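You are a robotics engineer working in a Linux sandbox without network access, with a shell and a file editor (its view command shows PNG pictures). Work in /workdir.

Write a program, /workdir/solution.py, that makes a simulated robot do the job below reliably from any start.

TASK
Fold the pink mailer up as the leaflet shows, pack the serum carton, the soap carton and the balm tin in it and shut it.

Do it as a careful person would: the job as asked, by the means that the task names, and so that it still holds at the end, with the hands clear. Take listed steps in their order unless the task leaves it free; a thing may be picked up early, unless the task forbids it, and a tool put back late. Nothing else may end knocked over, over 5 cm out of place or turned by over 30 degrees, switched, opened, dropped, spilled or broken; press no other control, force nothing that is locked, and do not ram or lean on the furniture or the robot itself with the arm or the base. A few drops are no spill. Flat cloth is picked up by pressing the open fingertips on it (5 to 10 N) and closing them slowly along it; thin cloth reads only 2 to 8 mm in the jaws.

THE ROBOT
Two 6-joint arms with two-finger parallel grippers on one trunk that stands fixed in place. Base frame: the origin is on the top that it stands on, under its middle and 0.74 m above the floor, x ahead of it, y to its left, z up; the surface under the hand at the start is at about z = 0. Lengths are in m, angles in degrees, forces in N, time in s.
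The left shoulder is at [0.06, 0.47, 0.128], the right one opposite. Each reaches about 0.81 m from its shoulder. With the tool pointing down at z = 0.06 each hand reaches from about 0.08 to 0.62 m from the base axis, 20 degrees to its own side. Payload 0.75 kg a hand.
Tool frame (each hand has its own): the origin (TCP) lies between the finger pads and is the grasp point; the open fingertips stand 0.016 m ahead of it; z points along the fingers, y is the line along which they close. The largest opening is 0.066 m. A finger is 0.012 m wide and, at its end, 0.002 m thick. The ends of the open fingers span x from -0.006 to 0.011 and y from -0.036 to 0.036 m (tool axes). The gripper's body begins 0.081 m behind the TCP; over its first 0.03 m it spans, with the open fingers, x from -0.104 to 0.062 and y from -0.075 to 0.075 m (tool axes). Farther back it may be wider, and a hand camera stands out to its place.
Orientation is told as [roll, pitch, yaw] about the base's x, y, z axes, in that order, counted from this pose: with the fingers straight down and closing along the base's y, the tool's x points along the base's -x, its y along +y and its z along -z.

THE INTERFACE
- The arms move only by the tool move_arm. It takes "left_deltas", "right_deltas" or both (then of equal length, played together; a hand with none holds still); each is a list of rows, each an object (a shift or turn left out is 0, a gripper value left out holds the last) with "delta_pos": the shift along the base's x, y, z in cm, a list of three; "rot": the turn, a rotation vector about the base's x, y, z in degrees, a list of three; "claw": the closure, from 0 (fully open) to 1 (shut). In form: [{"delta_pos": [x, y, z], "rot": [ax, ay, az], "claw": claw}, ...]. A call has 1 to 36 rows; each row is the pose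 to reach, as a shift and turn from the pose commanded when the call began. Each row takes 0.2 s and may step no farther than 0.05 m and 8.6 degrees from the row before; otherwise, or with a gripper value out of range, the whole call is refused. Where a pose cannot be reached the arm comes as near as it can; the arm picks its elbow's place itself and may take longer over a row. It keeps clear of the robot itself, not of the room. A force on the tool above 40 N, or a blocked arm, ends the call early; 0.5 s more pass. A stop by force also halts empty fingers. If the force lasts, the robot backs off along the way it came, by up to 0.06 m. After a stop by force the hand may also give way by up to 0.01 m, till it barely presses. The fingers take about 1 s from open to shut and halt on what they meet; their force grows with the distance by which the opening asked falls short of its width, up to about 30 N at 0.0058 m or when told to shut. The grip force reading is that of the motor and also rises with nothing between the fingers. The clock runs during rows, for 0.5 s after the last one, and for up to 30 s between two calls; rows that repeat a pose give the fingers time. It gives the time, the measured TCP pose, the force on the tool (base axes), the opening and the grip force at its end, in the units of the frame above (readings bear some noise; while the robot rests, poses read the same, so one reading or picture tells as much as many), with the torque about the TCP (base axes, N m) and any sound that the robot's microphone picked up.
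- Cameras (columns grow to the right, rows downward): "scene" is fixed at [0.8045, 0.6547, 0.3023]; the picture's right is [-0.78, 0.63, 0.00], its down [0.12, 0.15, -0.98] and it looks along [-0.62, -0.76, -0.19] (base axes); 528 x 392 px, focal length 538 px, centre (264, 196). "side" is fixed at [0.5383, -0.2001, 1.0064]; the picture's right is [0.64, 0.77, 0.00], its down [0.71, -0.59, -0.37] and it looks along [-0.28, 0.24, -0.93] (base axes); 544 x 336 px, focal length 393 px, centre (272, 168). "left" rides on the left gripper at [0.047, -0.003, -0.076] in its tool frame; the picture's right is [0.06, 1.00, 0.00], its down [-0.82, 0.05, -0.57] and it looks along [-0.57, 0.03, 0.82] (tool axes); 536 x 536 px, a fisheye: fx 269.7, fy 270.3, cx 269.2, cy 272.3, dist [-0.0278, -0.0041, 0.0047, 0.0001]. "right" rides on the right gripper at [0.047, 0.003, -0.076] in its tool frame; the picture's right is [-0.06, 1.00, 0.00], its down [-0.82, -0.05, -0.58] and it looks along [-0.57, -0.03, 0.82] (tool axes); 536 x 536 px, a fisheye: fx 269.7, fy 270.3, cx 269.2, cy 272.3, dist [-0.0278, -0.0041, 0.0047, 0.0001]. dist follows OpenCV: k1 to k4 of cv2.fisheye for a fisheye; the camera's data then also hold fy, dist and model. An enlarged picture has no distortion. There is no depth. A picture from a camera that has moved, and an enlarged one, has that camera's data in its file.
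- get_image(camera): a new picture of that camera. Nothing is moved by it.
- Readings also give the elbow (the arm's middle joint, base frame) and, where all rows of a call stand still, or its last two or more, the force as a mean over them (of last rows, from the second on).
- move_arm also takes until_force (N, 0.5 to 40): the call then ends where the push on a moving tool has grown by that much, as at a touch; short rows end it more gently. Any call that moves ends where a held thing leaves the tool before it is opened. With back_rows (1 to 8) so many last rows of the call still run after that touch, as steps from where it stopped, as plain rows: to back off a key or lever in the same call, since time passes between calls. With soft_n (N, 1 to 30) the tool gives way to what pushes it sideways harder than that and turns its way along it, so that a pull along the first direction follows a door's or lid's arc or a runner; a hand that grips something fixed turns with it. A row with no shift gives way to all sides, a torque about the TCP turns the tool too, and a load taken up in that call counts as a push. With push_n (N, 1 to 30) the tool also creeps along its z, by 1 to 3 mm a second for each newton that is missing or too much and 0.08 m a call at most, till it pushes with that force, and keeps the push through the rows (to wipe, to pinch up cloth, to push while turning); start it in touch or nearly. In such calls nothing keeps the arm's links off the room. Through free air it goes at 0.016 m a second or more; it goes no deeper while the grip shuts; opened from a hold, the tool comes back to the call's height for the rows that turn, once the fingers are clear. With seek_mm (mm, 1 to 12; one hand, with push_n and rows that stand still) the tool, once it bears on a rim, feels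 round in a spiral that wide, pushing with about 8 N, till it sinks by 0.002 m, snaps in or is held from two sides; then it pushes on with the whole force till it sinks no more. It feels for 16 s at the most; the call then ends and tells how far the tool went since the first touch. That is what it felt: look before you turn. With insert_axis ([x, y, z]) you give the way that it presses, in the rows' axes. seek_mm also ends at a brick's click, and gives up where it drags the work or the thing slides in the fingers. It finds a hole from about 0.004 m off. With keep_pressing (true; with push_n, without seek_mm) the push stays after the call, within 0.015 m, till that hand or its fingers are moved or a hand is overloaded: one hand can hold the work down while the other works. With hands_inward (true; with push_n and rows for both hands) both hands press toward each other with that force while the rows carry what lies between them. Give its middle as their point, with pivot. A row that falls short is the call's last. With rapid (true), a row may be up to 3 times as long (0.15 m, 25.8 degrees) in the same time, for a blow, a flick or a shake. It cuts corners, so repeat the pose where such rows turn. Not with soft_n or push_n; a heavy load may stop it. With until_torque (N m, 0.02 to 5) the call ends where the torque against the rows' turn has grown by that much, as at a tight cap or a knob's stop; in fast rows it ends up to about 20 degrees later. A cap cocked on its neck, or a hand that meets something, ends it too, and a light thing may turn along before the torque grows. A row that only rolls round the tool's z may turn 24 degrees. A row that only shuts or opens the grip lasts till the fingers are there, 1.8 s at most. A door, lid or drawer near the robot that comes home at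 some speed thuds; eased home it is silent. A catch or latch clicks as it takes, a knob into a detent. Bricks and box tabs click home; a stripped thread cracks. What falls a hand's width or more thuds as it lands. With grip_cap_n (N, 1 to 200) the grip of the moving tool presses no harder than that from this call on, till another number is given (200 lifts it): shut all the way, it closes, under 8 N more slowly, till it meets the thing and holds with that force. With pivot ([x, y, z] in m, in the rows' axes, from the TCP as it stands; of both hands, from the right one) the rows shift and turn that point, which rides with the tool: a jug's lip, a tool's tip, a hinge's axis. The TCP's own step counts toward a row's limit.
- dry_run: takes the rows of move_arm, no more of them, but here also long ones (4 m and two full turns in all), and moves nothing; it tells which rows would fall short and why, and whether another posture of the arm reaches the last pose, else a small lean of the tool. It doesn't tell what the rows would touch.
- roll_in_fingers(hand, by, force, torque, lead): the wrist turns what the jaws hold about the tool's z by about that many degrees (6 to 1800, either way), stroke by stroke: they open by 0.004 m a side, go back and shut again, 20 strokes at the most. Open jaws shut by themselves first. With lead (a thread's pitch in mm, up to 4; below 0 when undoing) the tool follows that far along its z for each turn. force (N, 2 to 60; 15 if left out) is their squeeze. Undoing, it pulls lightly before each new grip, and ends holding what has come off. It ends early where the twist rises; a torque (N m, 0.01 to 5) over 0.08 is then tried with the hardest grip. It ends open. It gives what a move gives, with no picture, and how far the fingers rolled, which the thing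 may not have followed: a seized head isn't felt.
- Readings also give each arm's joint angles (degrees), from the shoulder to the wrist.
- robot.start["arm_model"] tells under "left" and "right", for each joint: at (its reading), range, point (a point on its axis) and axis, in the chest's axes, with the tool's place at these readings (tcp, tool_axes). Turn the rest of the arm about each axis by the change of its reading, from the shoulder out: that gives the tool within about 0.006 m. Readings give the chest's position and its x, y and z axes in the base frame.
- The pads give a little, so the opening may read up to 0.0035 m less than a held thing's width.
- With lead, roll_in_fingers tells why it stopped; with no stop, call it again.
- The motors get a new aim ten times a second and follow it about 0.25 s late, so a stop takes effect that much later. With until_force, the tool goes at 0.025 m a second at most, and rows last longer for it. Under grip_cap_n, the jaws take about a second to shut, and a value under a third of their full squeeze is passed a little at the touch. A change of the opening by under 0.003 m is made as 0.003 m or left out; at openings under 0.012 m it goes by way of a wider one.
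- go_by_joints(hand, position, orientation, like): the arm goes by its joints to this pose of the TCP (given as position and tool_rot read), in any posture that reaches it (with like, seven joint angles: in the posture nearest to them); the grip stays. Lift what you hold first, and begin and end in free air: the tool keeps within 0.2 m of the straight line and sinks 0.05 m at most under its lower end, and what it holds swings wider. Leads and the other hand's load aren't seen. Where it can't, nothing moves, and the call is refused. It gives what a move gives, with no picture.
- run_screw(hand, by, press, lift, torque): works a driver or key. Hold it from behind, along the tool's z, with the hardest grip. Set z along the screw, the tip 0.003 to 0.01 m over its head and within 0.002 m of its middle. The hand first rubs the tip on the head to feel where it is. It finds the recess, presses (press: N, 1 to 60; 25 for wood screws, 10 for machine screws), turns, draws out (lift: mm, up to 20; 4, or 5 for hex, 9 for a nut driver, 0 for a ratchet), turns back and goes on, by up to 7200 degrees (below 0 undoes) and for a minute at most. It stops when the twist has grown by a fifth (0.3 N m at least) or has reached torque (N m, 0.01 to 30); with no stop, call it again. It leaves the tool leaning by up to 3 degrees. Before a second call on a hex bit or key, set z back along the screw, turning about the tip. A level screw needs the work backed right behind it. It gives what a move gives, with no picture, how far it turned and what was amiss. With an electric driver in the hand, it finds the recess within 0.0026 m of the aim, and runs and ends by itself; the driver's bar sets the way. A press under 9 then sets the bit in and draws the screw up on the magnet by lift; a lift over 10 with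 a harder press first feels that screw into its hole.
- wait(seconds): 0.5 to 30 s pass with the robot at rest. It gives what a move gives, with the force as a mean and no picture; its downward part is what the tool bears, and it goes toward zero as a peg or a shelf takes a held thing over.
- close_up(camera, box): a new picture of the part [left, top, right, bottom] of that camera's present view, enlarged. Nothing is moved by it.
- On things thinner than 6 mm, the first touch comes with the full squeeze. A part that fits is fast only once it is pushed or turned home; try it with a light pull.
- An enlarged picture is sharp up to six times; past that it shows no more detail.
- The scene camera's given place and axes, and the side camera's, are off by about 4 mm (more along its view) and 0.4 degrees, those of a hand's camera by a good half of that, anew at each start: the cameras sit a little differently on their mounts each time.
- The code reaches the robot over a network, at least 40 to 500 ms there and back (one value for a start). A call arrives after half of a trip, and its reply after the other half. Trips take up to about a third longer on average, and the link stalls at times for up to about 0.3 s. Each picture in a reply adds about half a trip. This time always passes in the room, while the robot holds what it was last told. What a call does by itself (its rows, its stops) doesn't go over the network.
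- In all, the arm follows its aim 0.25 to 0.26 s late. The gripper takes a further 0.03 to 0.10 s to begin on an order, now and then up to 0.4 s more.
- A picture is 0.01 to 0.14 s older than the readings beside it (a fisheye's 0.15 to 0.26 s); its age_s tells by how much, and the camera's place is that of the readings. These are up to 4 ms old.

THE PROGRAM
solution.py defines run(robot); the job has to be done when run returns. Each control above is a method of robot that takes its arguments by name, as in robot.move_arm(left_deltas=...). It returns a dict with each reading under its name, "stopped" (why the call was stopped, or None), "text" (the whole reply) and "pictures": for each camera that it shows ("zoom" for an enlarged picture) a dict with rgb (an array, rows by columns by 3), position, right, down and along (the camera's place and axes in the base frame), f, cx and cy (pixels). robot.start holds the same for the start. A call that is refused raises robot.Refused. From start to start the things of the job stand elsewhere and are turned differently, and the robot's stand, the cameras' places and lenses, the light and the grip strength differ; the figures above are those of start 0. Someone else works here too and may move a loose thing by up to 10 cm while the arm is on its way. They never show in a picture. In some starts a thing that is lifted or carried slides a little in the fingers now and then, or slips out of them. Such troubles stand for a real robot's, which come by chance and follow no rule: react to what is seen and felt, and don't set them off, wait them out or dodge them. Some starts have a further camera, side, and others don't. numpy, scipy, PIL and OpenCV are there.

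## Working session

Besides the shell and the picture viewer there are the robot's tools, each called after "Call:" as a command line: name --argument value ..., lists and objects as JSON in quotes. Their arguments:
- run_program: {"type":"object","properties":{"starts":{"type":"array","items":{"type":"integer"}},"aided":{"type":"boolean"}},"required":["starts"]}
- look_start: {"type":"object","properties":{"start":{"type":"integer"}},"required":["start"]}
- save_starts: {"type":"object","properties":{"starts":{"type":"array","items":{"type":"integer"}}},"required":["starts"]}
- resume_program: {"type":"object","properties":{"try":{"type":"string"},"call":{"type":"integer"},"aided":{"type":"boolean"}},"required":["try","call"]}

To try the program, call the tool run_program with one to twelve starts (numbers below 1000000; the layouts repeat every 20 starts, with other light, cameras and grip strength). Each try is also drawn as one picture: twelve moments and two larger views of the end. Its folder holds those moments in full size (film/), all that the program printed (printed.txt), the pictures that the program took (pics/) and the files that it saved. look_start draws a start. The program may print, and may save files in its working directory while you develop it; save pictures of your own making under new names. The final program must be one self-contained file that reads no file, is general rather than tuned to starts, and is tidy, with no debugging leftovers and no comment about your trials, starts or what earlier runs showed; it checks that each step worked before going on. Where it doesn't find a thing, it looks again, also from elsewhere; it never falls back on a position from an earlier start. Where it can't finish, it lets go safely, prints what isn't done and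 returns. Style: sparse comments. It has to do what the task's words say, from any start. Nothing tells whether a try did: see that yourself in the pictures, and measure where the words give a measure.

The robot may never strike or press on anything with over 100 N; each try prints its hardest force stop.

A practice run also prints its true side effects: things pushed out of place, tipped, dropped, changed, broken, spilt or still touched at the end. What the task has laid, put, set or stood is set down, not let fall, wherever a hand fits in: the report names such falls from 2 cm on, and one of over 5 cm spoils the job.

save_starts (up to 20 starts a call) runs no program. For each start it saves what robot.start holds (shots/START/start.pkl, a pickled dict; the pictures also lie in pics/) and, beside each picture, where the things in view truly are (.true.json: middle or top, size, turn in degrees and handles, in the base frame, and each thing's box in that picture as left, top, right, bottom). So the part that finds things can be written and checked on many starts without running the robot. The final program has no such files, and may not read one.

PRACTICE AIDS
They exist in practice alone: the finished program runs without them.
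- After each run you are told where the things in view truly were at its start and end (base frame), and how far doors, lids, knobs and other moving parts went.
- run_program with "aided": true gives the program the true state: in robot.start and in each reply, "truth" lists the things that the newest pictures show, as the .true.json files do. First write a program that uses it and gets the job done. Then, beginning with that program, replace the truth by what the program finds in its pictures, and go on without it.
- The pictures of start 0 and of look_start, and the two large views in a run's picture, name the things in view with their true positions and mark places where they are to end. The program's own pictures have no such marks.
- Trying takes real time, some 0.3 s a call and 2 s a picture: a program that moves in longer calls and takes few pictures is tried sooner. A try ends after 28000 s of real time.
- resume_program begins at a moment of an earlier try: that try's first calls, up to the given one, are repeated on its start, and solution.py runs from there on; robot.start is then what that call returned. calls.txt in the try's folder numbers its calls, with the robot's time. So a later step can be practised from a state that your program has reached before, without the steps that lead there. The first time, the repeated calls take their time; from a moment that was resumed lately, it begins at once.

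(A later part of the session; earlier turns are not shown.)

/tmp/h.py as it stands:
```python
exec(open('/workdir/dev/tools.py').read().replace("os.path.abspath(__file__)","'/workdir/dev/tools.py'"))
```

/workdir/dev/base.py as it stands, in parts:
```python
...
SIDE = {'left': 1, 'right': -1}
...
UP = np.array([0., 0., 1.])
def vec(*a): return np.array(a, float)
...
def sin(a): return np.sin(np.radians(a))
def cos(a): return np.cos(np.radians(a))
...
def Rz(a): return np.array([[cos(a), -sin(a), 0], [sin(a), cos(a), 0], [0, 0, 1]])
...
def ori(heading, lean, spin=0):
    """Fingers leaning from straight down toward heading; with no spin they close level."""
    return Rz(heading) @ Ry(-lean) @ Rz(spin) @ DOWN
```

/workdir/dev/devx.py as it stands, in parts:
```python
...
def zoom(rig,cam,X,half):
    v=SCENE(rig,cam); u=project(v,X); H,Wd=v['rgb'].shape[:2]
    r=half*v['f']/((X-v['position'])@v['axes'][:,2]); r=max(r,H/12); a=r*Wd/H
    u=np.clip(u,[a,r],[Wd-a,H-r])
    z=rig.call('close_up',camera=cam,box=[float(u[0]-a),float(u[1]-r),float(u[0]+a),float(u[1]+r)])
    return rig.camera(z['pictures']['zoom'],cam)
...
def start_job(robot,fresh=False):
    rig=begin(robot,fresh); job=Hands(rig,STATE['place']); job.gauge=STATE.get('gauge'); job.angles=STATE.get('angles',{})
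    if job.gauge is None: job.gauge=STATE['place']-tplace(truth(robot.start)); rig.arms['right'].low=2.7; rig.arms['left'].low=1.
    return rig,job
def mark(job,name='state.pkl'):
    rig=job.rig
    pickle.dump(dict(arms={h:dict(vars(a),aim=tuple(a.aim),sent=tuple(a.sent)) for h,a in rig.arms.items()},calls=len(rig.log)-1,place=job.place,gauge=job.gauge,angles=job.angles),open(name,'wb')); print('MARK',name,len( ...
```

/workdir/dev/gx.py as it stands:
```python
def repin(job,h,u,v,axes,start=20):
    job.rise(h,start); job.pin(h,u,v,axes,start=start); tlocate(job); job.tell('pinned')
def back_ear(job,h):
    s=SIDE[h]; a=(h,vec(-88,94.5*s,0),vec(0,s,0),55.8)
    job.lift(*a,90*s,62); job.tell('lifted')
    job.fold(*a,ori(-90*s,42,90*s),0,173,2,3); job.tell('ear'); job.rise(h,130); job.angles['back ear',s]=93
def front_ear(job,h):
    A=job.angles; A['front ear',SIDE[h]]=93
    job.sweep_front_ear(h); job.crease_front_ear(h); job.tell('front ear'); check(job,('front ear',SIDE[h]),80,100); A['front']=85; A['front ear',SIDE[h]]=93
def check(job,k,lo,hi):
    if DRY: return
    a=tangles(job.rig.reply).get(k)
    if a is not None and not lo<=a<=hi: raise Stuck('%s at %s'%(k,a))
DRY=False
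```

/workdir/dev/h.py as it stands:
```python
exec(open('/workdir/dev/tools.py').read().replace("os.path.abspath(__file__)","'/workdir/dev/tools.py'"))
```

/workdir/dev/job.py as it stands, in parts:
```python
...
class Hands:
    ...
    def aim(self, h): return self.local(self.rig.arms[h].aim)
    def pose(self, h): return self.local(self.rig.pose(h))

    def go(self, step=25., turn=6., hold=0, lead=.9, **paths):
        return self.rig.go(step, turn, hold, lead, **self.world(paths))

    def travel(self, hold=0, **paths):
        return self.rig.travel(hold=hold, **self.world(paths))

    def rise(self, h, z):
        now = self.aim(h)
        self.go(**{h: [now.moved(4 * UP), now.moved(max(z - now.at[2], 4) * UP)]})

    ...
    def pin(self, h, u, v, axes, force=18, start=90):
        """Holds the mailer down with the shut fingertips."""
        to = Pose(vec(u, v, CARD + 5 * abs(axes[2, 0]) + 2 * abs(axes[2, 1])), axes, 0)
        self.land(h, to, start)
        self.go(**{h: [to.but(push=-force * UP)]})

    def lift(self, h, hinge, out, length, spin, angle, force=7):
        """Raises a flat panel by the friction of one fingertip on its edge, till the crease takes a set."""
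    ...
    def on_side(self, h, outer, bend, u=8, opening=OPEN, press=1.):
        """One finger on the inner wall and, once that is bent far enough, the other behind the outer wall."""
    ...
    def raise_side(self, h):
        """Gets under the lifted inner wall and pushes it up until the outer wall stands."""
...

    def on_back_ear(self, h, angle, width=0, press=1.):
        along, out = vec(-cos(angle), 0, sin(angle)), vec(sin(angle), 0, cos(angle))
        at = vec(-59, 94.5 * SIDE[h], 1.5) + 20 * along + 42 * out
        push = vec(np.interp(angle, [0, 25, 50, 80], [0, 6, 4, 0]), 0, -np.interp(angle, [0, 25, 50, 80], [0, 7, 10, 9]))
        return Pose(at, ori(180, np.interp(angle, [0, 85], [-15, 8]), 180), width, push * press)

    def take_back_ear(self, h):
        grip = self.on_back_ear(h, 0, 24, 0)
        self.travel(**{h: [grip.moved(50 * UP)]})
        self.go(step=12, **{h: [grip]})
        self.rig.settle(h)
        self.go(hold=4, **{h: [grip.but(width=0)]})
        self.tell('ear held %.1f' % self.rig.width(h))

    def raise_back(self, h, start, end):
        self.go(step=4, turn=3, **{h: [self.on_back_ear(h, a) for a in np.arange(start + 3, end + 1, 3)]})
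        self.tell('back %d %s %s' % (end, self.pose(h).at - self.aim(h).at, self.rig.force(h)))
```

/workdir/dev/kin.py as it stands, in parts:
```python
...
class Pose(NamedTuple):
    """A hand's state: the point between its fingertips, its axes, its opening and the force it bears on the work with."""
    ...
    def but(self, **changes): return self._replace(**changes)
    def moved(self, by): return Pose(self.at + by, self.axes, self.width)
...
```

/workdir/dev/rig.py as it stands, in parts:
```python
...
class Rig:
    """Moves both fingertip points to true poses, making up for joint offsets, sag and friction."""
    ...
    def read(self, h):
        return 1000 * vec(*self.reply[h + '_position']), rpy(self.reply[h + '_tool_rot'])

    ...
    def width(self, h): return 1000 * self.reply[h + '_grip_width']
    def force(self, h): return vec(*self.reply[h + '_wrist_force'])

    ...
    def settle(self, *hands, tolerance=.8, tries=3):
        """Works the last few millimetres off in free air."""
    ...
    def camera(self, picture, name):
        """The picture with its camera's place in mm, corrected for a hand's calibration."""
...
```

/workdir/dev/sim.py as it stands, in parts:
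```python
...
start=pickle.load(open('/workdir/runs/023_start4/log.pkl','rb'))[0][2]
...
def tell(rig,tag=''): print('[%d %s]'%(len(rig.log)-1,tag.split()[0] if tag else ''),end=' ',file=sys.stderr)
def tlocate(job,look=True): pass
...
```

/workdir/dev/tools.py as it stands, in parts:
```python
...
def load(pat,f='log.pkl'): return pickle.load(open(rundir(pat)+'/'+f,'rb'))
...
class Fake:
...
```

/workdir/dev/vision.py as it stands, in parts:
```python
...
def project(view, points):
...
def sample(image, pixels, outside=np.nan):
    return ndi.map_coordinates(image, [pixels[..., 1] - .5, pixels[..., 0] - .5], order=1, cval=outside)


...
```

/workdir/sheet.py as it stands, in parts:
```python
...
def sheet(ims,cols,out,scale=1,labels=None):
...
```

Call:
resume_program --try "035_start4" --call 44 --aided true

```text
start 4: the program crashed; ended at 245 s after 83 calls; force stops 0; side effects: none; picture: runs/037_start4/film.png
truly, at the start (base frame, m): pink mailer middle [0.277, -0.128, 0.002], turned 93.0 degrees; serum carton middle [0.198, 0.23, 0.024], turned 88.0 degrees; pink mailer inside top [0.273, -0.128, 0.003], turned 93.0 degrees; soap carton middle [0.268, 0.228, 0.02], turned 81.0 degrees; balm tin middle [0.341, 0.213, 0.02], turned 85.0 degrees; pink mailer right outer wall middle [0.27, 0.001, 0.002], turned to -0.0 degrees (shut 90.0, open 0.0); pink mailer right front ear middle [0.358, -0.001, 0.002], turned to -0.0 degrees (shut 90.0, open 0.0); pink mailer front wall middle [0.366, -0.122, 0.002], turned to 0.0 degrees (shut 90.0, open 0.0); pink mailer right wall top middle [0.268, 0.035, 0.002], turned to 0.0 degrees (shut 90.0, open 0.0); pink mailer right back ear middle [0.182, -0.012, 0.002], turned to 0.0 degrees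 (shut 90.0, open 0.0); pink mailer back wall middle [0.188, -0.133, 0.002], turned to -0.0 degrees (shut 90.0, open 0.0); pink mailer right inner wall middle [0.266, 0.068, 0.002], turned to 0.0 degrees (shut 90.0, open 0.0); order board middle [0.27, 0.224, 0.005], turned 85.0 degrees; pink mailer left outer wall middle [0.285, -0.256, 0.002], turned to -0.0 degrees (shut 90.0, open 0.0); pink mailer right lid wing middle [0.093, -0.029, 0.002], turned to 0.0 degrees (shut 90.0, open 0.0); pink mailer left front ear middle [0.373, -0.243, 0.002], turned to -0.0 degrees (shut 90.0, open 0.0)
truly, at the end (base frame, m): pink mailer middle [0.273, -0.117, 0.002], turned 94.0 degrees; serum carton middle [0.198, 0.23, 0.024], turned 88.0 degrees; pink mailer inside top [0.269, -0.118, 0.003], turned 94.0 degrees; soap carton middle [0.268, 0.228, 0.02], turned 81.0 degrees; balm tin middle [0.341, 0.213, 0.02], turned 85.0 degrees; pink mailer left back ear middle [0.192, -0.217, 0.028], turned to 92.2 degrees (shut 90.0, open 0.0); pink mailer back wall middle [0.184, -0.124, 0.002], turned to -0.0 degrees (shut 90.0, open 0.0); pink mailer lid middle [0.096, -0.129, 0.002], turned to 0.0 degrees (shut 90.0, open 0.0); pink mailer left outer wall middle [0.281, -0.238, 0.022], turned to 42.3 degrees (shut 90.0, open 0.0); pink mailer left lid wing middle [0.103, -0.239, 0.002], turned to 0.2 degrees (shut 90.0, open 0.0); pink mailer right back ear middle [0.179, -0.03, 0.028], turned to 92.7 degrees (shut 90.0, open 0.0); pink mailer left front ear middle [0.317, -0.208, 0.034], turned to 94.1 degrees (shut 90.0, open 0.0); pink mailer left wall top middle [0.283, -0.263, 0.045], turned to 6.8 degrees (shut 90.0, open 0.0); pink mailer left inner wall middle [0.284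, -0.279, 0.075], turned to 13.9 degrees (shut 90.0, open 0.0); pink mailer front wall middle [0.337, -0.113, 0.031], turned to 80.9 degrees (shut 90.0, open 0.0); pink mailer right outer wall middle [0.265, 0.011, 0.002], turned to 0.0 degrees (shut 90.0, open 0.0)
truly, parts that move: pink mailer right outer wall turns from 90 (shut) to 0 (open) degrees: -0 at the start, -0 to 0.1 on the way, 0 at the end; pink mailer right front ear turns from 90 (shut) to 0 (open) degrees: -0 at the start, -36.9 to -0 on the way, -36.7 at the end; pink mailer front wall turns from 90 (shut) to 0 (open) degrees: 0 at the start, 0 to 87.3 on the way, 80.9 at the end; pink mailer right wall top turns from 90 (shut) to 0 (open) degrees: 0 at the start, 0 to 1.2 on the way, 0.9 at the end; pink mailer right back ear turns from 90 (shut) to 0 (open) degrees: 0 at the start, 0 to 172 on the way, 92.7 at the end; pink mailer back wall turns from 90 (shut) to 0 (open) degrees: -0 at the start, -0 to 0.2 on the way, -0 at the end; pink mailer right inner wall turns from 90 (shut) to 0 (open) degrees: 0 at the start, 0 to 0 on the way, -0 at the end; pink mailer left outer wall turns from 90 (shut) to 0 (open) degrees: -0 at the start, -0 to 90.9 on the way, 42.3 at the end
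kl 44
land right 2.0 [-1.1 -1.  13.7]; 52 top [-1.4 -3.9  1. ] [ 274. -118.    4.] z2 t0 baea+=1.1 baea-=92.3 frea+=-36.8 frea-=94.1 front=81.0 in-=33.8 ou-=9.3 to+=1.0 to-=20.1
53 lifted [ 274. -118.    4.] z2 t0 baea+=1.1 baea-=92.3 frea+=-36.8 frea-=94.1 front=81.0 in-=25.1 ou-=17.4 to+=1.0 to-=14.8
57 side up [-1.2  1.2  0.2] [ 274. -118.    4.] z2 t0 baea+=1.1 baea-=92.3 frea+=-36.7 frea-=94.1 front=81.0 in-=21.7 ou-=90.9 to+=1.0 to-=12.8
58 let go [ 274. -118.    4.] z2 t0 baea+=1.1 baea-=92.3 frea+=-36.7 frea-=94.1 front=81.0 in-=14.0 ou-=42.7 to+=1.0 to-=6.9
land right 1.3 [-0.2 -1.3  9. ]; land left 1.4 [-1.3  1.4 12.7]; 76 top [-1.   4.4  0.6] [ 273.7 -117.     3.8] z2 t0 baea+=57.7 baea-=92.3 frea-=94.1 ou-=42.4 to+=0.9 to-=6.8 wi+=1.2
77 lifted [ 273.7 -117.     3.8] z2 t0 baea+=26.0 baea-=92.3 frea-=94.1 ou-=42.4 to+=0.9 to-=6.8 wi+=1.2
80 pressed [-0.7 -0.   0.5] [-1.1  5.1  6.7] [ 1.4 -2.9 24.1] [ 273.7 -117.     3.8] z2 t0 baea+=172.0 baea-=92.3 frea-=94.1 ou-=42.4 to+=0.9 to-=6.8 wi+=1.2
81 ear [ 273.5 -117.     3.8] z2 t0 baea+=92.7 baea-=92.3 frea-=94.1 ou-=42.4 to+=0.9 wi+=1.2
MARK state.pkl 83
Traceback (most recent call last):
  File "solution.py", line 761, in run
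    repin(job,'right',-18,-25,ori(90,3,145)); front_ear(job,'left'); mark(job,'s3.pkl')
    ~~~~~^^^^^^^^^^^^^^^^^^^^^^^^^^^^^^^^^^^
  File "solution.py", line 728, in repin
    job.rise(h,start); job.pin(h,u,v,axes,start=start); tlocate(job); job.tell('pinned')
                       ~~~~~~~^^^^^^^^^^^^^^^^^^^^^^^^
  File "solution.py", line 561, in pin
    self.land(h, to, start)
    ~~~~~~~~~^^^^^^^^^^^^^^
  File "solution.py", line 551, in land
    self.travel(**{h: [to.moved(start * UP)]})
    ~~~~~~~~~~~^^^^^^^^^^^^^^^^^^^^^^^^^^^^^^^
  File "solution.py", line 543, in travel
    return self.rig.travel(hold=hold, **self.world(paths))
           ~~~~~~~~~~~~~~~^^^^^^^^^^^^^^^^^^^^^^^^^^^^^^^^
  File "solution.py", line 231, in travel
    return self.go(step=45, turn=8, hold=hold, **fine)
           ~~~~~~~^^^^^^^^^^^^^^^^^^^^^^^^^^^^^^^^^^^^
  File "solution.py", line 206, in go
    raise Stuck('the %s hand cannot reach %s %s' % (h, to.at.round(), q.round()))
<run_path>.Stuck: the right hand cannot reach [ 237. -147.   23.] [ 60.  10. 117.   3.  48. 171.]
```

```bash
cd /workdir; head -14 runs/037_start4/printed.txt | cut -c1-230; grep -n "" runs/037_start4/calls.txt | tail -5
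```

```text
land left 0.5 [ 1.6 -0.5  6.3]; 7 pinned [ 274.4 -120.9    3.8] z2 t0 baea+=1.2 frea+=-36.9 frea-=-36.9 front=83.7 to+=1.1 wi+=1.3
land right 1.8 [ 0.1 -1.8 12.2]; 14 top [ -0.1 -11.    8.7] [ 274.5 -121.     3.8] z2 t0 baea+=1.2 baea-=48.5 to+=1.1 wi+=1.3
15 lifted [ 274.5 -121.     3.8] z2 t0 baea+=1.2 baea-=22.8 to+=1.1 wi+=1.3
18 pressed [1.1 1.2 1.2] [-1.6 -5.8  7.8] [-1.1  6.1 27.8] [ 274.7 -121.     3.8] z2 t0 baea+=1.2 baea-=172.0 to+=1.1 wi+=1.3
19 ear [ 274.7 -121.     3.8] z2 t0 baea+=1.2 baea-=92.4 to+=1.1 wi+=1.3
land left 0.3 [ 0.4 -0.8  6.4]; 27 pinned [ 274.2 -120.     3.8] z2 t0 baea+=1.2 baea-=92.4 frea+=-36.9 front=83.6 to+=1.1
MARK s1.pkl 27
29 swept [ 274.2 -120.     3.8] z2 t0 baea+=1.2 baea-=92.3 frea+=-36.9 frea-=132.9 front=81.0 to+=1.0
31 between [ 274.2 -120.     3.8] z2 t0 baea+=1.2 frea+=-36.8 frea-=66.7 front=81.0 to+=1.0
33 pinched 7.0 [ 274.2 -120.     3.8] z2 t0 baea+=1.2 baea-=92.3 frea+=-36.8 frea-=172.0 front=87.3 to+=1.0
36 front ear [ 274.2 -120.     3.8] z2 t0 baea+=1.2 frea+=-36.8 frea-=94.2 front=81.0 to+=1.0
land left 0.4 [-1.2  2.6 10.2]; 44 pinned [ 274. -118.    4.] z2 t0 baea+=1.2 baea-=92.3 frea+=-36.8 frea-=94.1 front=81.0 to+=1.0
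MARK s2.pkl 44
land right 2.0 [-1.1 -1.  13.7]; 52 top [-1.4 -3.9  1. ] [ 274. -118.    4.] z2 t0 baea+=1.1 baea-=92.3 frea+=-36.8 frea-=94.1 front=81.0 in-=33.8 ou-=9.3 to+=1.0 to-=20.1
123:123 232.5 s move_arm
124:124 238.1 s move_arm
125:125 242.6 s move_arm
126:126 244.0 s move_arm
127:127 245.0 s move_arm
```

```bash
cd /workdir; head -1 runs/035_start4/printed.txt | cut -c1-200; cat > dev/g3.py <<'E'
def run(robot):
    rig,job=start_job(robot); A=job.angles
    try:
        job.pin('right',-18,-25,ori(90,3,-145),start=20); tlocate(job); front_ear(job,'left'); mark(job,'s3.pkl')
        job.travel(left=[Pose(vec(-70,130,130),ori(0,0))])
        repin(job,'right',22,-20,ori(0,0)); mark(job,'s4.pkl')
        del A['back ear',1]
        job.take_back_ear('left'); job.raise_back('left',0,27); job.raise_back('left',27,54)
        job.go(right=[job.aim('right').moved(vec(*d)) for d in ((0,0,5),(0,-30,6),(0,-34,125))]); job.tell('free')
        job.raise_back('left',54,84); A['back']=84
        zoom(rig,'scene',vec(272,-120,70),150); job.tell('held'); mark(job,'s5.pkl')
    finally: mark(job); pickle.dump(rig.log,open('log.pkl','wb'))
E
./mk g3.py '037*'; python3 dev/sim.py resume 2>&1 | grep -v "from fr" | grep .
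```

```text
3 pressed [ 2.6 -1.9  7.1] [ 3.5 -3.  21.8] [-2.9  3.1 23.4] [ 275.  -123.     3.6] z2 t0 baea+=1.3 frea+=-76.3 frea-=-76.3 front=161.0
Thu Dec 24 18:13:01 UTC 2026
!! call 1 right 2 from in- row 0 at [-125.   25. -105.]
[6 swept] 
[8 between] 
!! call 10 hands clear by 13 at row 2
[10 pinched] 
[13 front] [19 pinned] [22 ear] [23 back] 
!! call 24 hands clear by 10 at row 6
[24 back] 
!! call 25 hands clear by 4 at row 3
[25 free] 
[26 back] [27 held] 
dry ok 27 calls 52 s
```

Call:
resume_program --try "037_start4" --call 127 --aided true

```text
start 4: the program ran to its end; ended at 306 s after 36 calls; force stops 0; side effects: mailer right back ear is still touched; picture: runs/038_start4/film.png
truly, at the start (base frame, m): pink mailer middle [0.277, -0.128, 0.002], turned 93.0 degrees; serum carton middle [0.198, 0.23, 0.024], turned 88.0 degrees; pink mailer inside top [0.273, -0.128, 0.003], turned 93.0 degrees; soap carton middle [0.268, 0.228, 0.02], turned 81.0 degrees; balm tin middle [0.341, 0.213, 0.02], turned 85.0 degrees; pink mailer right outer wall middle [0.27, 0.001, 0.002], turned to -0.0 degrees (shut 90.0, open 0.0); pink mailer right front ear middle [0.358, -0.001, 0.002], turned to -0.0 degrees (shut 90.0, open 0.0); pink mailer front wall middle [0.366, -0.122, 0.002], turned to 0.0 degrees (shut 90.0, open 0.0); pink mailer right wall top middle [0.268, 0.035, 0.002], turned to 0.0 degrees (shut 90.0, open 0.0); pink mailer right back ear middle [0.182, -0.012, 0.002], turned to 0.0 degrees (shut 90.0, open 0.0); pink mailer back wall middle [0.188, -0.133, 0.002], turned to -0.0 degrees (shut 90.0, open 0.0); pink mailer right inner wall middle [0.266, 0.068, 0.002], turned to 0.0 degrees (shut 90.0, open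 0.0); order board middle [0.27, 0.224, 0.005], turned 85.0 degrees; pink mailer left outer wall middle [0.285, -0.256, 0.002], turned to -0.0 degrees (shut 90.0, open 0.0); pink mailer right lid wing middle [0.093, -0.029, 0.002], turned to 0.0 degrees (shut 90.0, open 0.0); pink mailer left front ear middle [0.373, -0.243, 0.002], turned to -0.0 degrees (shut 90.0, open 0.0)
truly, at the end (base frame, m): pink mailer middle [0.304, -0.119, 0.002], turned 94.0 degrees; serum carton middle [0.198, 0.23, 0.024], turned 88.0 degrees; pink mailer inside top [0.3, -0.119, 0.003], turned 94.0 degrees; soap carton middle [0.268, 0.228, 0.02], turned 81.0 degrees; balm tin middle [0.341, 0.213, 0.02], turned 85.0 degrees; pink mailer right back ear middle [0.222, -0.031, 0.037], turned to 94.1 degrees (shut 90.0, open 0.0); pink mailer right outer wall middle [0.295, 0.01, 0.002], turned to 0.3 degrees (shut 90.0, open 0.0); pink mailer right front ear middle [0.336, -0.023, 0.035], turned to 93.6 degrees (shut 90.0, open 0.0); pink mailer back wall middle [0.217, -0.124, 0.013], turned to 23.0 degrees (shut 90.0, open 0.0); pink mailer right wall top middle [0.293, 0.044, 0.002], turned to 0.8 degrees (shut 90.0, open 0.0); pink mailer right lid wing middle [0.128, -0.02, 0.048], turned to 1.1 degrees (shut 90.0, open 0.0); pink mailer left front ear middle [0.348, -0.209, 0.035], turned to 93.9 degrees (shut 90.0, open 0.0); pink mailer right inner wall middle [0.291, 0.077, 0.002], turned to -0.1 degrees (shut 90.0, open 0.0); pink mailer left inner wall middle [0.314, -0.282, 0.072], turned to 13.7 degrees (shut 90.0, open 0.0); pink mailer left back ear middle [0.234, -0.217, 0.037], turned to 92.1 degrees (shut 90.0, open 0.0); pink mailer left wall top middle [0.313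, -0.265, 0.044], turned to 6.6 degrees (shut 90.0, open 0.0)
truly, parts that move: pink mailer right outer wall turns from 90 (shut) to 0 (open) degrees: -0 at the start, -0 to 0.3 on the way, 0.3 at the end; pink mailer right front ear turns from 90 (shut) to 0 (open) degrees: -0 at the start, -36.9 to 172 on the way, 93.6 at the end; pink mailer front wall turns from 90 (shut) to 0 (open) degrees: 0 at the start, 0 to 89.2 on the way, 79.9 at the end; pink mailer right wall top turns from 90 (shut) to 0 (open) degrees: 0 at the start, 0 to 1.2 on the way, 0.8 at the end; pink mailer right back ear turns from 90 (shut) to 0 (open) degrees: 0 at the start, 0 to 172 on the way, 94.1 at the end; pink mailer back wall turns from 90 (shut) to 0 (open) degrees: -0 at the start, -0 to 23 on the way, 23 at the end; pink mailer right inner wall turns from 90 (shut) to 0 (open) degrees: 0 at the start, -0.1 to 0 on the way, -0.1 at the end; pink mailer left outer wall turns from 90 (shut) to 0 (open) degrees: -0 at the start, -0 to 90.9 on the way, 42.2 at the end
land right 1.5 [-0.8  0.4 10.5]; 9 swept [ 273.2 -117.2    3.8] z2 t0 baea+=92.7 baea-=92.2 frea+=134.5 frea-=94.1 front=78.4 ou-=42.3 to+=0.9 to-=6.8
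11 between [ 273.2 -117.2    3.8] z2 t0 baea-=92.2 frea+=67.9 frea-=94.1 front=78.2 in-=13.9 ou-=42.3 to+=0.9 to-=6.8
13 pinched 7.0 [ 273.2 -117.8    3.8] z2 t0 baea+=92.6 baea-=92.2 frea+=172.0 frea-=94.0 front=89.2 in-=13.9 ou-=42.3 to+=0.9 to-=6.8
16 front ear [ 273.2 -117.8    3.8] z2 t0 baea+=92.6 baea-=92.2 frea+=93.7 frea-=94.0 front=79.9 in-=13.9 ou-=42.3 to+=0.9 to-=6.8
MARK s3.pkl 16
land right 2.1 [-0.7 -0.5 14.1]; 24 pinned [ 272.8 -118.     3.8] z2 t0 baea+=92.6 baea-=92.2 frea+=93.7 frea-=94.0 front=79.9 in-=13.9 ou-=42.2 to+=0.9 to-=6.8
MARK s4.pkl 24
30 ear held 1.8 [ 272.8 -118.     3.8] z2 t0 baea+=89.6 baea-=92.2 frea+=93.7 frea-=94.0 front=79.9 ou-=42.2 to+=0.9 to-=6.7 wi+=1.1
31 back 27 [-15.1   0.7  -3.1] [-10.5   4.    7.6] [ 273.2 -117.6    3.2] z2 t0 back=8.1 baea+=91.1 baea-=92.2 frea+=93.7 frea-=94.0 front=79.9 ou-=42.2 to+=0.9 to-=6.7 wi+=1.1
32 back 54 [-29.3  -2.6   3.9] [-14.3   7.9  18.8] [ 273.6 -117.8    3.2] z2 t0 back=16.5 baea+=95.5 baea-=92.2 frea+=93.7 frea-=94.0 front=79.9 ou-=42.2 to+=0.9 to-=6.7 wi+=1.1
33 free [ 303.  -118.7    3.5] z2 t0 back=15.2 baea+=89.6 baea-=92.1 frea+=93.6 frea-=94.0 in-=13.7 to+=0.8 to-=6.6 wi+=1.1
34 back 84 [-12.7  -5.4  21. ] [-6.2  7.9 25.3] [ 303.8 -118.6    3.8] z2 t0 back=23.0 baea+=93.8 baea-=92.1 frea+=93.6 frea-=93.9 in-=13.7 to+=0.8 to-=6.6 wi+=1.1
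36 held [ 303.8 -118.6    3.8] z2 t0 back=23.0 baea+=94.0 baea-=92.1 frea+=93.6 frea-=93.9 in-=13.7 to+=0.8 to-=6.6 wi+=1.1
MARK s5.pkl 36
MARK state.pkl 36
```

```bash
cd /workdir; python3 - <<'E'
s=open('dev/job.py').read()
i=s.index("    def on_back_ear")
s=s[:i]+'''    def on_back_ear(self, angle, width=0, press=8):
        along, out = vec(-cos(angle), 0, sin(angle)), vec(sin(angle), 0, cos(angle))
        return Pose(vec(-59, -94.5, 1.5) + 34 * along + 30 * out, ori(180, angle - 50, 180), width, -press * UP)

    def take_back_ear(self):
        grip = self.on_back_ear(0, 24, 0)
        self.travel(right=[grip.moved(50 * UP)])
        self.go(step=12, right=[grip])
        self.rig.settle('right')
        self.go(hold=4, right=[grip.but(width=0)])
        self.tell('ear held %.1f' % self.rig.width('right'))

    def raise_back(self, start, end):
        self.go(step=4, turn=4, right=[self.on_back_ear(a) for a in np.linspace(start, end, 2)[:1]] +
                [self.on_back_ear(a) for a in np.arange(start + 3, end + 1, 3)])
        self.tell('back %d %s %s' % (end, self.pose('right').at - self.aim('right').at, self.rig.force('right')))
'''
open('dev/job.py','w').write(s)
E
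cat >> dev/gx.py <<'E'
def side(job,h):
    s=SIDE[h]; A=job.angles
    job.lift(h,vec(-18,162.5*s,0),vec(0,s,0),62.7,90*s,70,9); job.tell('lifted'); job.rise(h,90)
    job.raise_side(h)
    job.go(step=12,**{h:[job.on_side(h,a,25,press=0) for a in (75,60,45,30)]}); job.tell('let go')
    job.rise(h,140); A['outer',s]=43; A['top',s]=7; A['inner',s]=14
E
cat > dev/g4.py <<'E'
def run(robot):
    rig,job=start_job(robot); A=job.angles
    try:
        side(job,'left'); mark(job,'s4.pkl')
        job.rise('right',140); tlocate(job)
        del A['back ear',-1]
        job.take_back_ear(); job.raise_back(0,27); job.raise_back(27,57); job.raise_back(57,87); A['back']=86; A['back ear',-1]=93
        zoom(rig,'scene',vec(272,-120,70),150); job.tell('held'); tlocate(job); mark(job,'s5.pkl')
    finally: mark(job); pickle.dump(rig.log,open('log.pkl','wb'))
E
./mk g4.py '038*' s3.pkl; python3 dev/sim.py resume 2>&1 | grep .; python3 - <<'E'
exec(open('/workdir/dev/h.py').read())
s=pickle.load(open('/workdir/shots/4/start.pkl','rb'))
print([(j['range']) for j in s['arm_model']['right']['joints']] if 'joints' in s['arm_model']['right'] else s['arm_model']['right'])
E
```

```text
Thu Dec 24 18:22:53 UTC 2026
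[6 top] [7 lifted] [11 side] [12 let] [17 ear] [18 back] [19 back] 
!! call 20 right 1 from in- row 10 at [ -8. -75. -96.]
[20 back] [21 held] 
dry ok 21 calls 48 s
{'at': [61.74, 23.37, 0.0, 62.13, 0.08, 95.81, 61.23], 'range': [[-175.0, 175.0], [-104.0, 70.0], [0.0, 0.0], [2.0, 178.0], [-175.0, 175.0], [-105.0, 126.0], [-175.0, 175.0]], 'point': [[0.06, -0.47, -0.048], [0.06, -0.47, 0.0], [0.06, -0.47, 0.0], [0.1422, -0.317, 0.2518], [0.2366, -0.1414, 0.2675], [0.2838, -0.0536, 0.2753], [0.2826, -0.0556, 0.1706]], 'axis': [[0.0, 0.0, 1.0], [-0.8808, 0.4735, 0.0], [0.0, 0.0, 0.0], [-0.8808, 0.4735, 0.0], [0.472, 0.8781, 0.0785], [-0.8809, 0.4734, 0.0014], [-0.012, -0.0195, -0.9997]], 'slides': [False, False, False, False, False, False, False], 'tcp': [0.2815, -0.0575, 0.0756], 'tool_axes': [[-0.9999, -0.008, 0.0114], [-0.0083, 0.9998, -0.0194], [-0.0112, -0.0195, -0.9997]]}
```

```bash
cd /workdir; python3 - <<'E'
exec(open('/workdir/dev/h.py').read())
ims=[]
for n in (0,4,7,12):
    s=pickle.load(open('/workdir/shots/%d/start.pkl'%n,'rb'))
    rig=Rig(Fake(s)); cam='side' if 'side' in s['pictures'] else 'scene'
    v=rig.camera(s['pictures'][cam],cam)
    x,y=np.meshgrid(np.arange(500,-350,-2.),np.arange(550,-650,-2.),indexing='ij')
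    uv=project(v,np.stack([x,y,0*x],-1))
    im=np.stack([sample(v['rgb'][...,c].astype(float),uv,0) for c in range(3)],-1); im=np.clip(im*1.6,0,255).astype(np.uint8).copy()
    for X in range(-300,500,100): cv2.line(im,(0,(500-X)//2),(600,(500-X)//2),(0,255,0) if X else (255,0,0),1)
    for Y in range(-600,550,100): cv2.line(im,((550-Y)//2,0),((550-Y)//2,425),(0,255,0) if Y else (255,0,0),1)
    ims.append(im)
sheet(ims,2,'/workdir/v/a.png',1,['0','4','7','12'])
E
```

```text
(no output)
```

View /workdir/v/a.png

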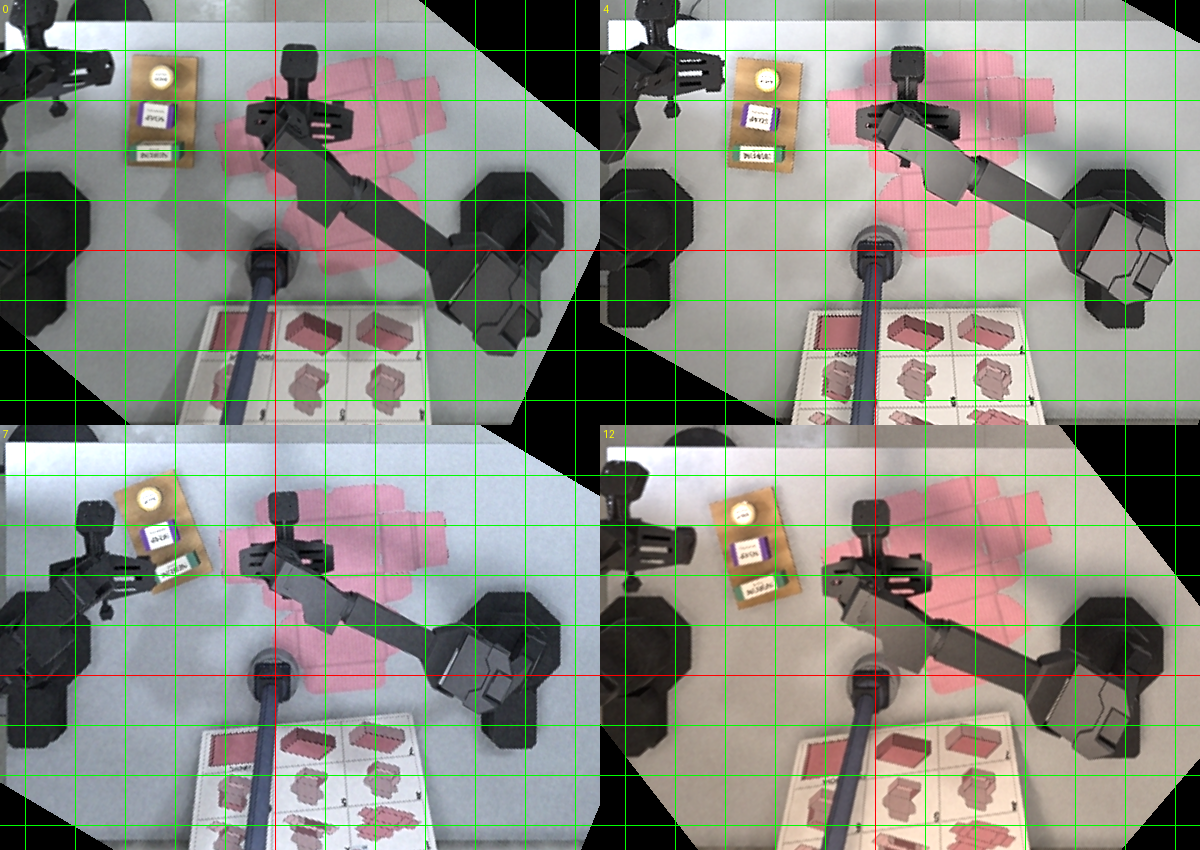

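```bash
cd /workdir; sed -i 's/ori(180, angle - 50, 180)/ori(180, angle - 58, 180)/' dev/job.py; ./mk g4.py '038*' s3.pkl; python3 dev/sim.py resume 2>&1 | grep .
```

```text
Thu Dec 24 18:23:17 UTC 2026
[6 top] [7 lifted] [11 side] [12 let] [17 ear] [18 back] [19 back] 
!! call 20 right 1 from in- row 10 at [-25. -75. -96.]
[20 back] [21 held] 
dry ok 21 calls 48 s
```

Call:
resume_program --try "038_start4" --call 143 --aided true

```text
start 4: the program ran to its end; ended at 332 s after 27 calls; force stops 0; side effects: mailer left back ear is still touched; picture: runs/039_start4/film.png
truly, at the start (base frame, m): pink mailer middle [0.277, -0.128, 0.002], turned 93.0 degrees; serum carton middle [0.198, 0.23, 0.024], turned 88.0 degrees; pink mailer inside top [0.273, -0.128, 0.003], turned 93.0 degrees; soap carton middle [0.268, 0.228, 0.02], turned 81.0 degrees; balm tin middle [0.341, 0.213, 0.02], turned 85.0 degrees; pink mailer right outer wall middle [0.27, 0.001, 0.002], turned to -0.0 degrees (shut 90.0, open 0.0); pink mailer right front ear middle [0.358, -0.001, 0.002], turned to -0.0 degrees (shut 90.0, open 0.0); pink mailer front wall middle [0.366, -0.122, 0.002], turned to 0.0 degrees (shut 90.0, open 0.0); pink mailer right wall top middle [0.268, 0.035, 0.002], turned to 0.0 degrees (shut 90.0, open 0.0); pink mailer right back ear middle [0.182, -0.012, 0.002], turned to 0.0 degrees (shut 90.0, open 0.0); pink mailer back wall middle [0.188, -0.133, 0.002], turned to -0.0 degrees (shut 90.0, open 0.0); pink mailer right inner wall middle [0.266, 0.068, 0.002], turned to 0.0 degrees (shut 90.0, open 0.0); order board middle [0.27, 0.224, 0.005], turned 85.0 degrees; pink mailer left outer wall middle [0.285, -0.256, 0.002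], turned to -0.0 degrees (shut 90.0, open 0.0); pink mailer right lid wing middle [0.093, -0.029, 0.002], turned to 0.0 degrees (shut 90.0, open 0.0); pink mailer left front ear middle [0.373, -0.243, 0.002], turned to -0.0 degrees (shut 90.0, open 0.0)
truly, at the end (base frame, m): pink mailer middle [0.28, -0.119, 0.002], turned 94.0 degrees; serum carton middle [0.206, 0.188, 0.024], turned 89.0 degrees; pink mailer inside top [0.276, -0.119, 0.003], turned 94.0 degrees; soap carton middle [0.275, 0.184, 0.02], turned 82.0 degrees; balm tin middle [0.35, 0.173, 0.02], turned 86.0 degrees; pink mailer left back ear middle [0.247, -0.216, 0.036], turned to 90.1 degrees (shut 90.0, open 0.0); pink mailer left outer wall middle [0.289, -0.24, 0.021], turned to 40.4 degrees (shut 90.0, open 0.0); pink mailer left wall top middle [0.291, -0.266, 0.044], turned to 6.6 degrees (shut 90.0, open 0.0); pink mailer left front ear middle [0.325, -0.209, 0.035], turned to 93.9 degrees (shut 90.0, open 0.0); pink mailer left inner wall middle [0.292, -0.283, 0.072], turned to 13.8 degrees (shut 90.0, open 0.0); pink mailer left lid wing middle [0.203, -0.234, 0.118], turned to 0.2 degrees (shut 90.0, open 0.0); pink mailer back wall middle [0.215, -0.124, 0.031], turned to 77.3 degrees (shut 90.0, open 0.0); pink mailer lid middle [0.195, -0.125, 0.117], turned to -0.3 degrees (shut 90.0, open 0.0); pink mailer front wall middle [0.344, -0.114, 0.031], turned to 79.9 degrees (shut 90.0, open 0.0); pink mailer right inner wall middle [0.266, 0.074, 0.018], turned to 19.5 degrees (shut 90.0, open 0.0); pink mailer right lid wing middle [0.188, -0.016, 0.118], turned to 1.1 degrees (shut 90.0, open 0.0)
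truly, parts that move: pink mailer right outer wall turns from 90 (shut) to 0 (open) degrees: -0 at the start, -0 to 18.4 on the way, 2.4 at the end; pink mailer right front ear turns from 90 (shut) to 0 (open) degrees: -0 at the start, -36.7 to 172 on the way, 93.7 at the end; pink mailer front wall turns from 90 (shut) to 0 (open) degrees: 0 at the start, 0 to 89.2 on the way, 79.9 at the end; pink mailer right wall top turns from 90 (shut) to 0 (open) degrees: 0 at the start, 0 to 12 on the way, 0.8 at the end; pink mailer right back ear turns from 90 (shut) to 0 (open) degrees: 0 at the start, 0 to 92.7 on the way, 92.6 at the end; pink mailer back wall turns from 90 (shut) to 0 (open) degrees: -0 at the start, -0 to 77.3 on the way, 77.3 at the end; pink mailer right inner wall turns from 90 (shut) to 0 (open) degrees: 0 at the start, 0 to 44.1 on the way, 19.5 at the end; pink mailer left outer wall turns from 90 (shut) to 0 (open) degrees: -0 at the start, -0 to 42.3 on the way, 40.4 at the end
land left 1.0 [ 0.   1.  11.2]; 8 top [0.6 4.9 0.8] [ 273. -118.    4.] z2 t0 baea+=92.6 baea-=92.2 frea+=93.7 frea-=94.0 front=79.9 in+=44.1 ou+=5.3 ou-=42.3 to+=12.0 to-=6.7
9 lifted [ 273. -118.    4.] z2 t0 baea+=92.6 baea-=92.2 frea+=93.7 frea-=94.0 front=79.9 in+=29.9 ou+=18.4 ou-=42.3 to+=6.9 to-=6.7
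13 side up [-1.   0.2 -2.3] [ 273. -118.    4.] z2 t0 baea+=92.6 baea-=92.2 frea+=93.7 frea-=94.0 front=79.9 in+=19.6 ou+=2.4 ou-=42.2 to+=0.8 to-=6.7
14 let go [ 273. -118.    4.] z2 t0 baea-=92.2 frea+=93.7 frea-=94.0 front=79.9 in+=19.6 ou+=2.4 ou-=42.2 to+=0.8 to-=6.7
MARK s4.pkl 15
21 ear held 1.8 [ 272.8 -118.1    3.7] z2 t0 baea-=90.9 frea-=94.0 in+=19.6 in-=13.9 ou-=42.1 to+=0.8 to-=6.7
22 back 27 [-1.9 -2.  -4. ] [-2.2 -0.5  3.6] [ 276.7 -119.2    4.5] z2 t0 back=17.1 baea-=90.8 frea-=94.0 in+=19.5 in-=13.8 ou-=40.9 to+=0.8 to-=6.7
23 back 57 [-2.5 -1.   0. ] [-4.2 -3.8 15.6] [ 279.1 -119.3    4.4] z2 t0 back=44.6 baea-=91.1 frea-=93.9 front=79.9 in+=19.5 in-=13.8 ou-=40.4 to+=0.8 to-=6.6
24 back 87 [ 0.9 -0.8  4.1] [-1.2 -1.6 22.1] [ 280.  -119.1    4. ] z2 t0 back=76.6 baea-=90.1 frea-=93.9 front=79.9 in+=19.5 in-=13.8 ou-=40.4 to-=6.6 wi+=1.1
26 held [ 280.  -119.1    4. ] z2 t0 back=77.3 baea-=90.1 frea-=93.9 front=79.9 in+=19.5 in-=13.8 ou-=40.4 to-=6.6 wi+=1.1
MARK s5.pkl 27
MARK state.pkl 27
```

```bash
cd /workdir; python3 - <<'E'
exec(open('/workdir/dev/h.py').read())
for n in range(20):
    T={}
    for f in glob.glob('/workdir/shots/%d/pics/*.true.json'%n):
        d=json.load(open(f)); d=d if isinstance(d,list) else d.get('things',d)
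        for t in d: T[t['name']]=t
    out=[]
    for k in ('order board','serum carton','soap carton','balm tin'):
        t=T.get(k)
        if not t: out.append('-'); continue
        c=np.array(t['centre'])*1000; s=np.array(t['size'])*1000
        P=np.array([c[:2]+Rz(t['yaw'])[:2,:2]@(s[:2]/2*[a,b]) for a in (1,-1) for b in (1,-1)])
        out.append('%s c%s yaw%d ymin%d'%(k[:5],c[:2].round(),t['yaw'],P[:,1].min() if k!='balm tin' else c[1]-24))
    m=T['pink mailer']; print(n,(np.array(m['centre'][:2])*1000).round(),m['yaw']-90,' | '.join(out))
E
```

```text
0 [ 252. -110.] 12.0 order c[283. 223.] yaw88 ymin154 | serum c[211. 226.] yaw91 ymin177 | soap  c[281. 227.] yaw84 ymin190 | balm  c[354. 216.] yaw88 ymin192
1 [ 293. -135.] -7.0 - | serum c[199. 258.] yaw79 ymin208 | soap  c[268. 245.] yaw72 ymin205 | balm  c[338. 220.] yaw76 ymin196
2 [ 265. -105.] -3.0 order c[273. 242.] yaw106 ymin149 | serum c[204. 222.] yaw109 ymin171 | soap  c[270. 245.] yaw102 ymin207 | balm  c[344. 257.] yaw106 ymin233
3 [ 247. -126.] 15.0 order c[263. 243.] yaw95 ymin168 | serum c[191. 237.] yaw98 ymin187 | soap  c[260. 247.] yaw91 ymin212 | balm  c[335. 245.] yaw95 ymin221
4 [ 277. -128.] 3.0 order c[270. 224.] yaw85 ymin149 | serum c[198. 230.] yaw88 ymin181 | soap  c[268. 228.] yaw81 ymin190 | balm  c[341. 213.] yaw85 ymin189
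5 [ 256. -114.] -15.0 order c[265. 214.] yaw94 ymin141 | serum c[193. 210.] yaw97 ymin160 | soap  c[263. 218.] yaw90 ymin184 | balm  c[337. 215.] yaw94 ymin191
6 [290. -96.] -10.0 - | serum c[200. 242.] yaw76 ymin191 | soap  c[268. 225.] yaw69 ymin185 | balm  c[336. 196.] yaw73 ymin172
7 [ 250. -119.] 5.0 order c[282. 222.] yaw111 ymin121 | serum c[215. 195.] yaw114 ymin145 | soap  c[278. 225.] yaw107 ymin186 | balm  c[350. 244.] yaw111 ymin220
8 [ 251. -116.] -23.0 order c[273. 239.] yaw91 ymin172 | serum c[201. 237.] yaw94 ymin188 | soap  c[271. 243.] yaw87 ymin207 | balm  c[345. 236.] yaw91 ymin212
9 [ 249. -120.] 13.0 order c[269. 229.] yaw89 ymin162 | serum c[197. 230.] yaw92 ymin181 | soap  c[267. 233.] yaw85 ymin197 | balm  c[341. 223.] yaw89 ymin199
10 [ 253. -120.] -23.0 order c[274. 242.] yaw89 ymin175 | serum c[202. 244.] yaw92 ymin195 | soap  c[272. 246.] yaw85 ymin210 | balm  c[346. 237.] yaw89 ymin213
11 [ 248. -105.] 5.0 order c[276. 220.] yaw72 ymin124 | serum c[207. 242.] yaw75 ymin191 | soap  c[275. 225.] yaw68 ymin185 | balm  c[343. 195.] yaw72 ymin171
12 [ 264. -121.] 15.0 order c[259. 239.] yaw106 ymin146 | serum c[190. 219.] yaw109 ymin168 | soap  c[256. 242.] yaw102 ymin204 | balm  c[330. 255.] yaw106 ymin231
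13 [ 249. -125.] -6.0 order c[284. 250.] yaw95 ymin175 | serum c[212. 244.] yaw98 ymin194 | soap  c[281. 254.] yaw91 ymin219 | balm  c[356. 252.] yaw95 ymin228
14 [ 264. -130.] -19.0 order c[283. 219.] yaw91 ymin152 | serum c[211. 217.] yaw94 ymin168 | soap  c[281. 223.] yaw87 ymin187 | balm  c[355. 216.] yaw91 ymin192
15 [ 273. -128.] -8.0 order c[267. 239.] yaw100 ymin155 | serum c[196. 228.] yaw103 ymin177 | soap  c[264. 243.] yaw96 ymin206 | balm  c[339. 247.] yaw100 ymin223
16 [ 266. -124.] 33.0 order c[260. 213.] yaw101 ymin128 | serum c[189. 200.] yaw104 ymin149 | soap  c[257. 217.] yaw97 ymin180 | balm  c[331. 223.] yaw101 ymin199
17 [ 279. -105.] -19.0 order c[279. 234.] yaw94 ymin161 | serum c[207. 229.] yaw97 ymin179 | soap  c[277. 238.] yaw90 ymin204 | balm  c[351. 235.] yaw94 ymin211
18 [ 272. -110.] 29.0 order c[274. 213.] yaw92 ymin144 | serum c[202. 211.] yaw95 ymin161 | soap  c[271. 217.] yaw88 ymin182 | balm  c[346. 211.] yaw92 ymin187
19 [279. -87.] 33.0 order c[266. 216.] yaw87 ymin145 | serum c[194. 220.] yaw90 ymin172 | soap  c[264. 220.] yaw83 ymin183 | balm  c[338. 209.] yaw87 ymin185
```

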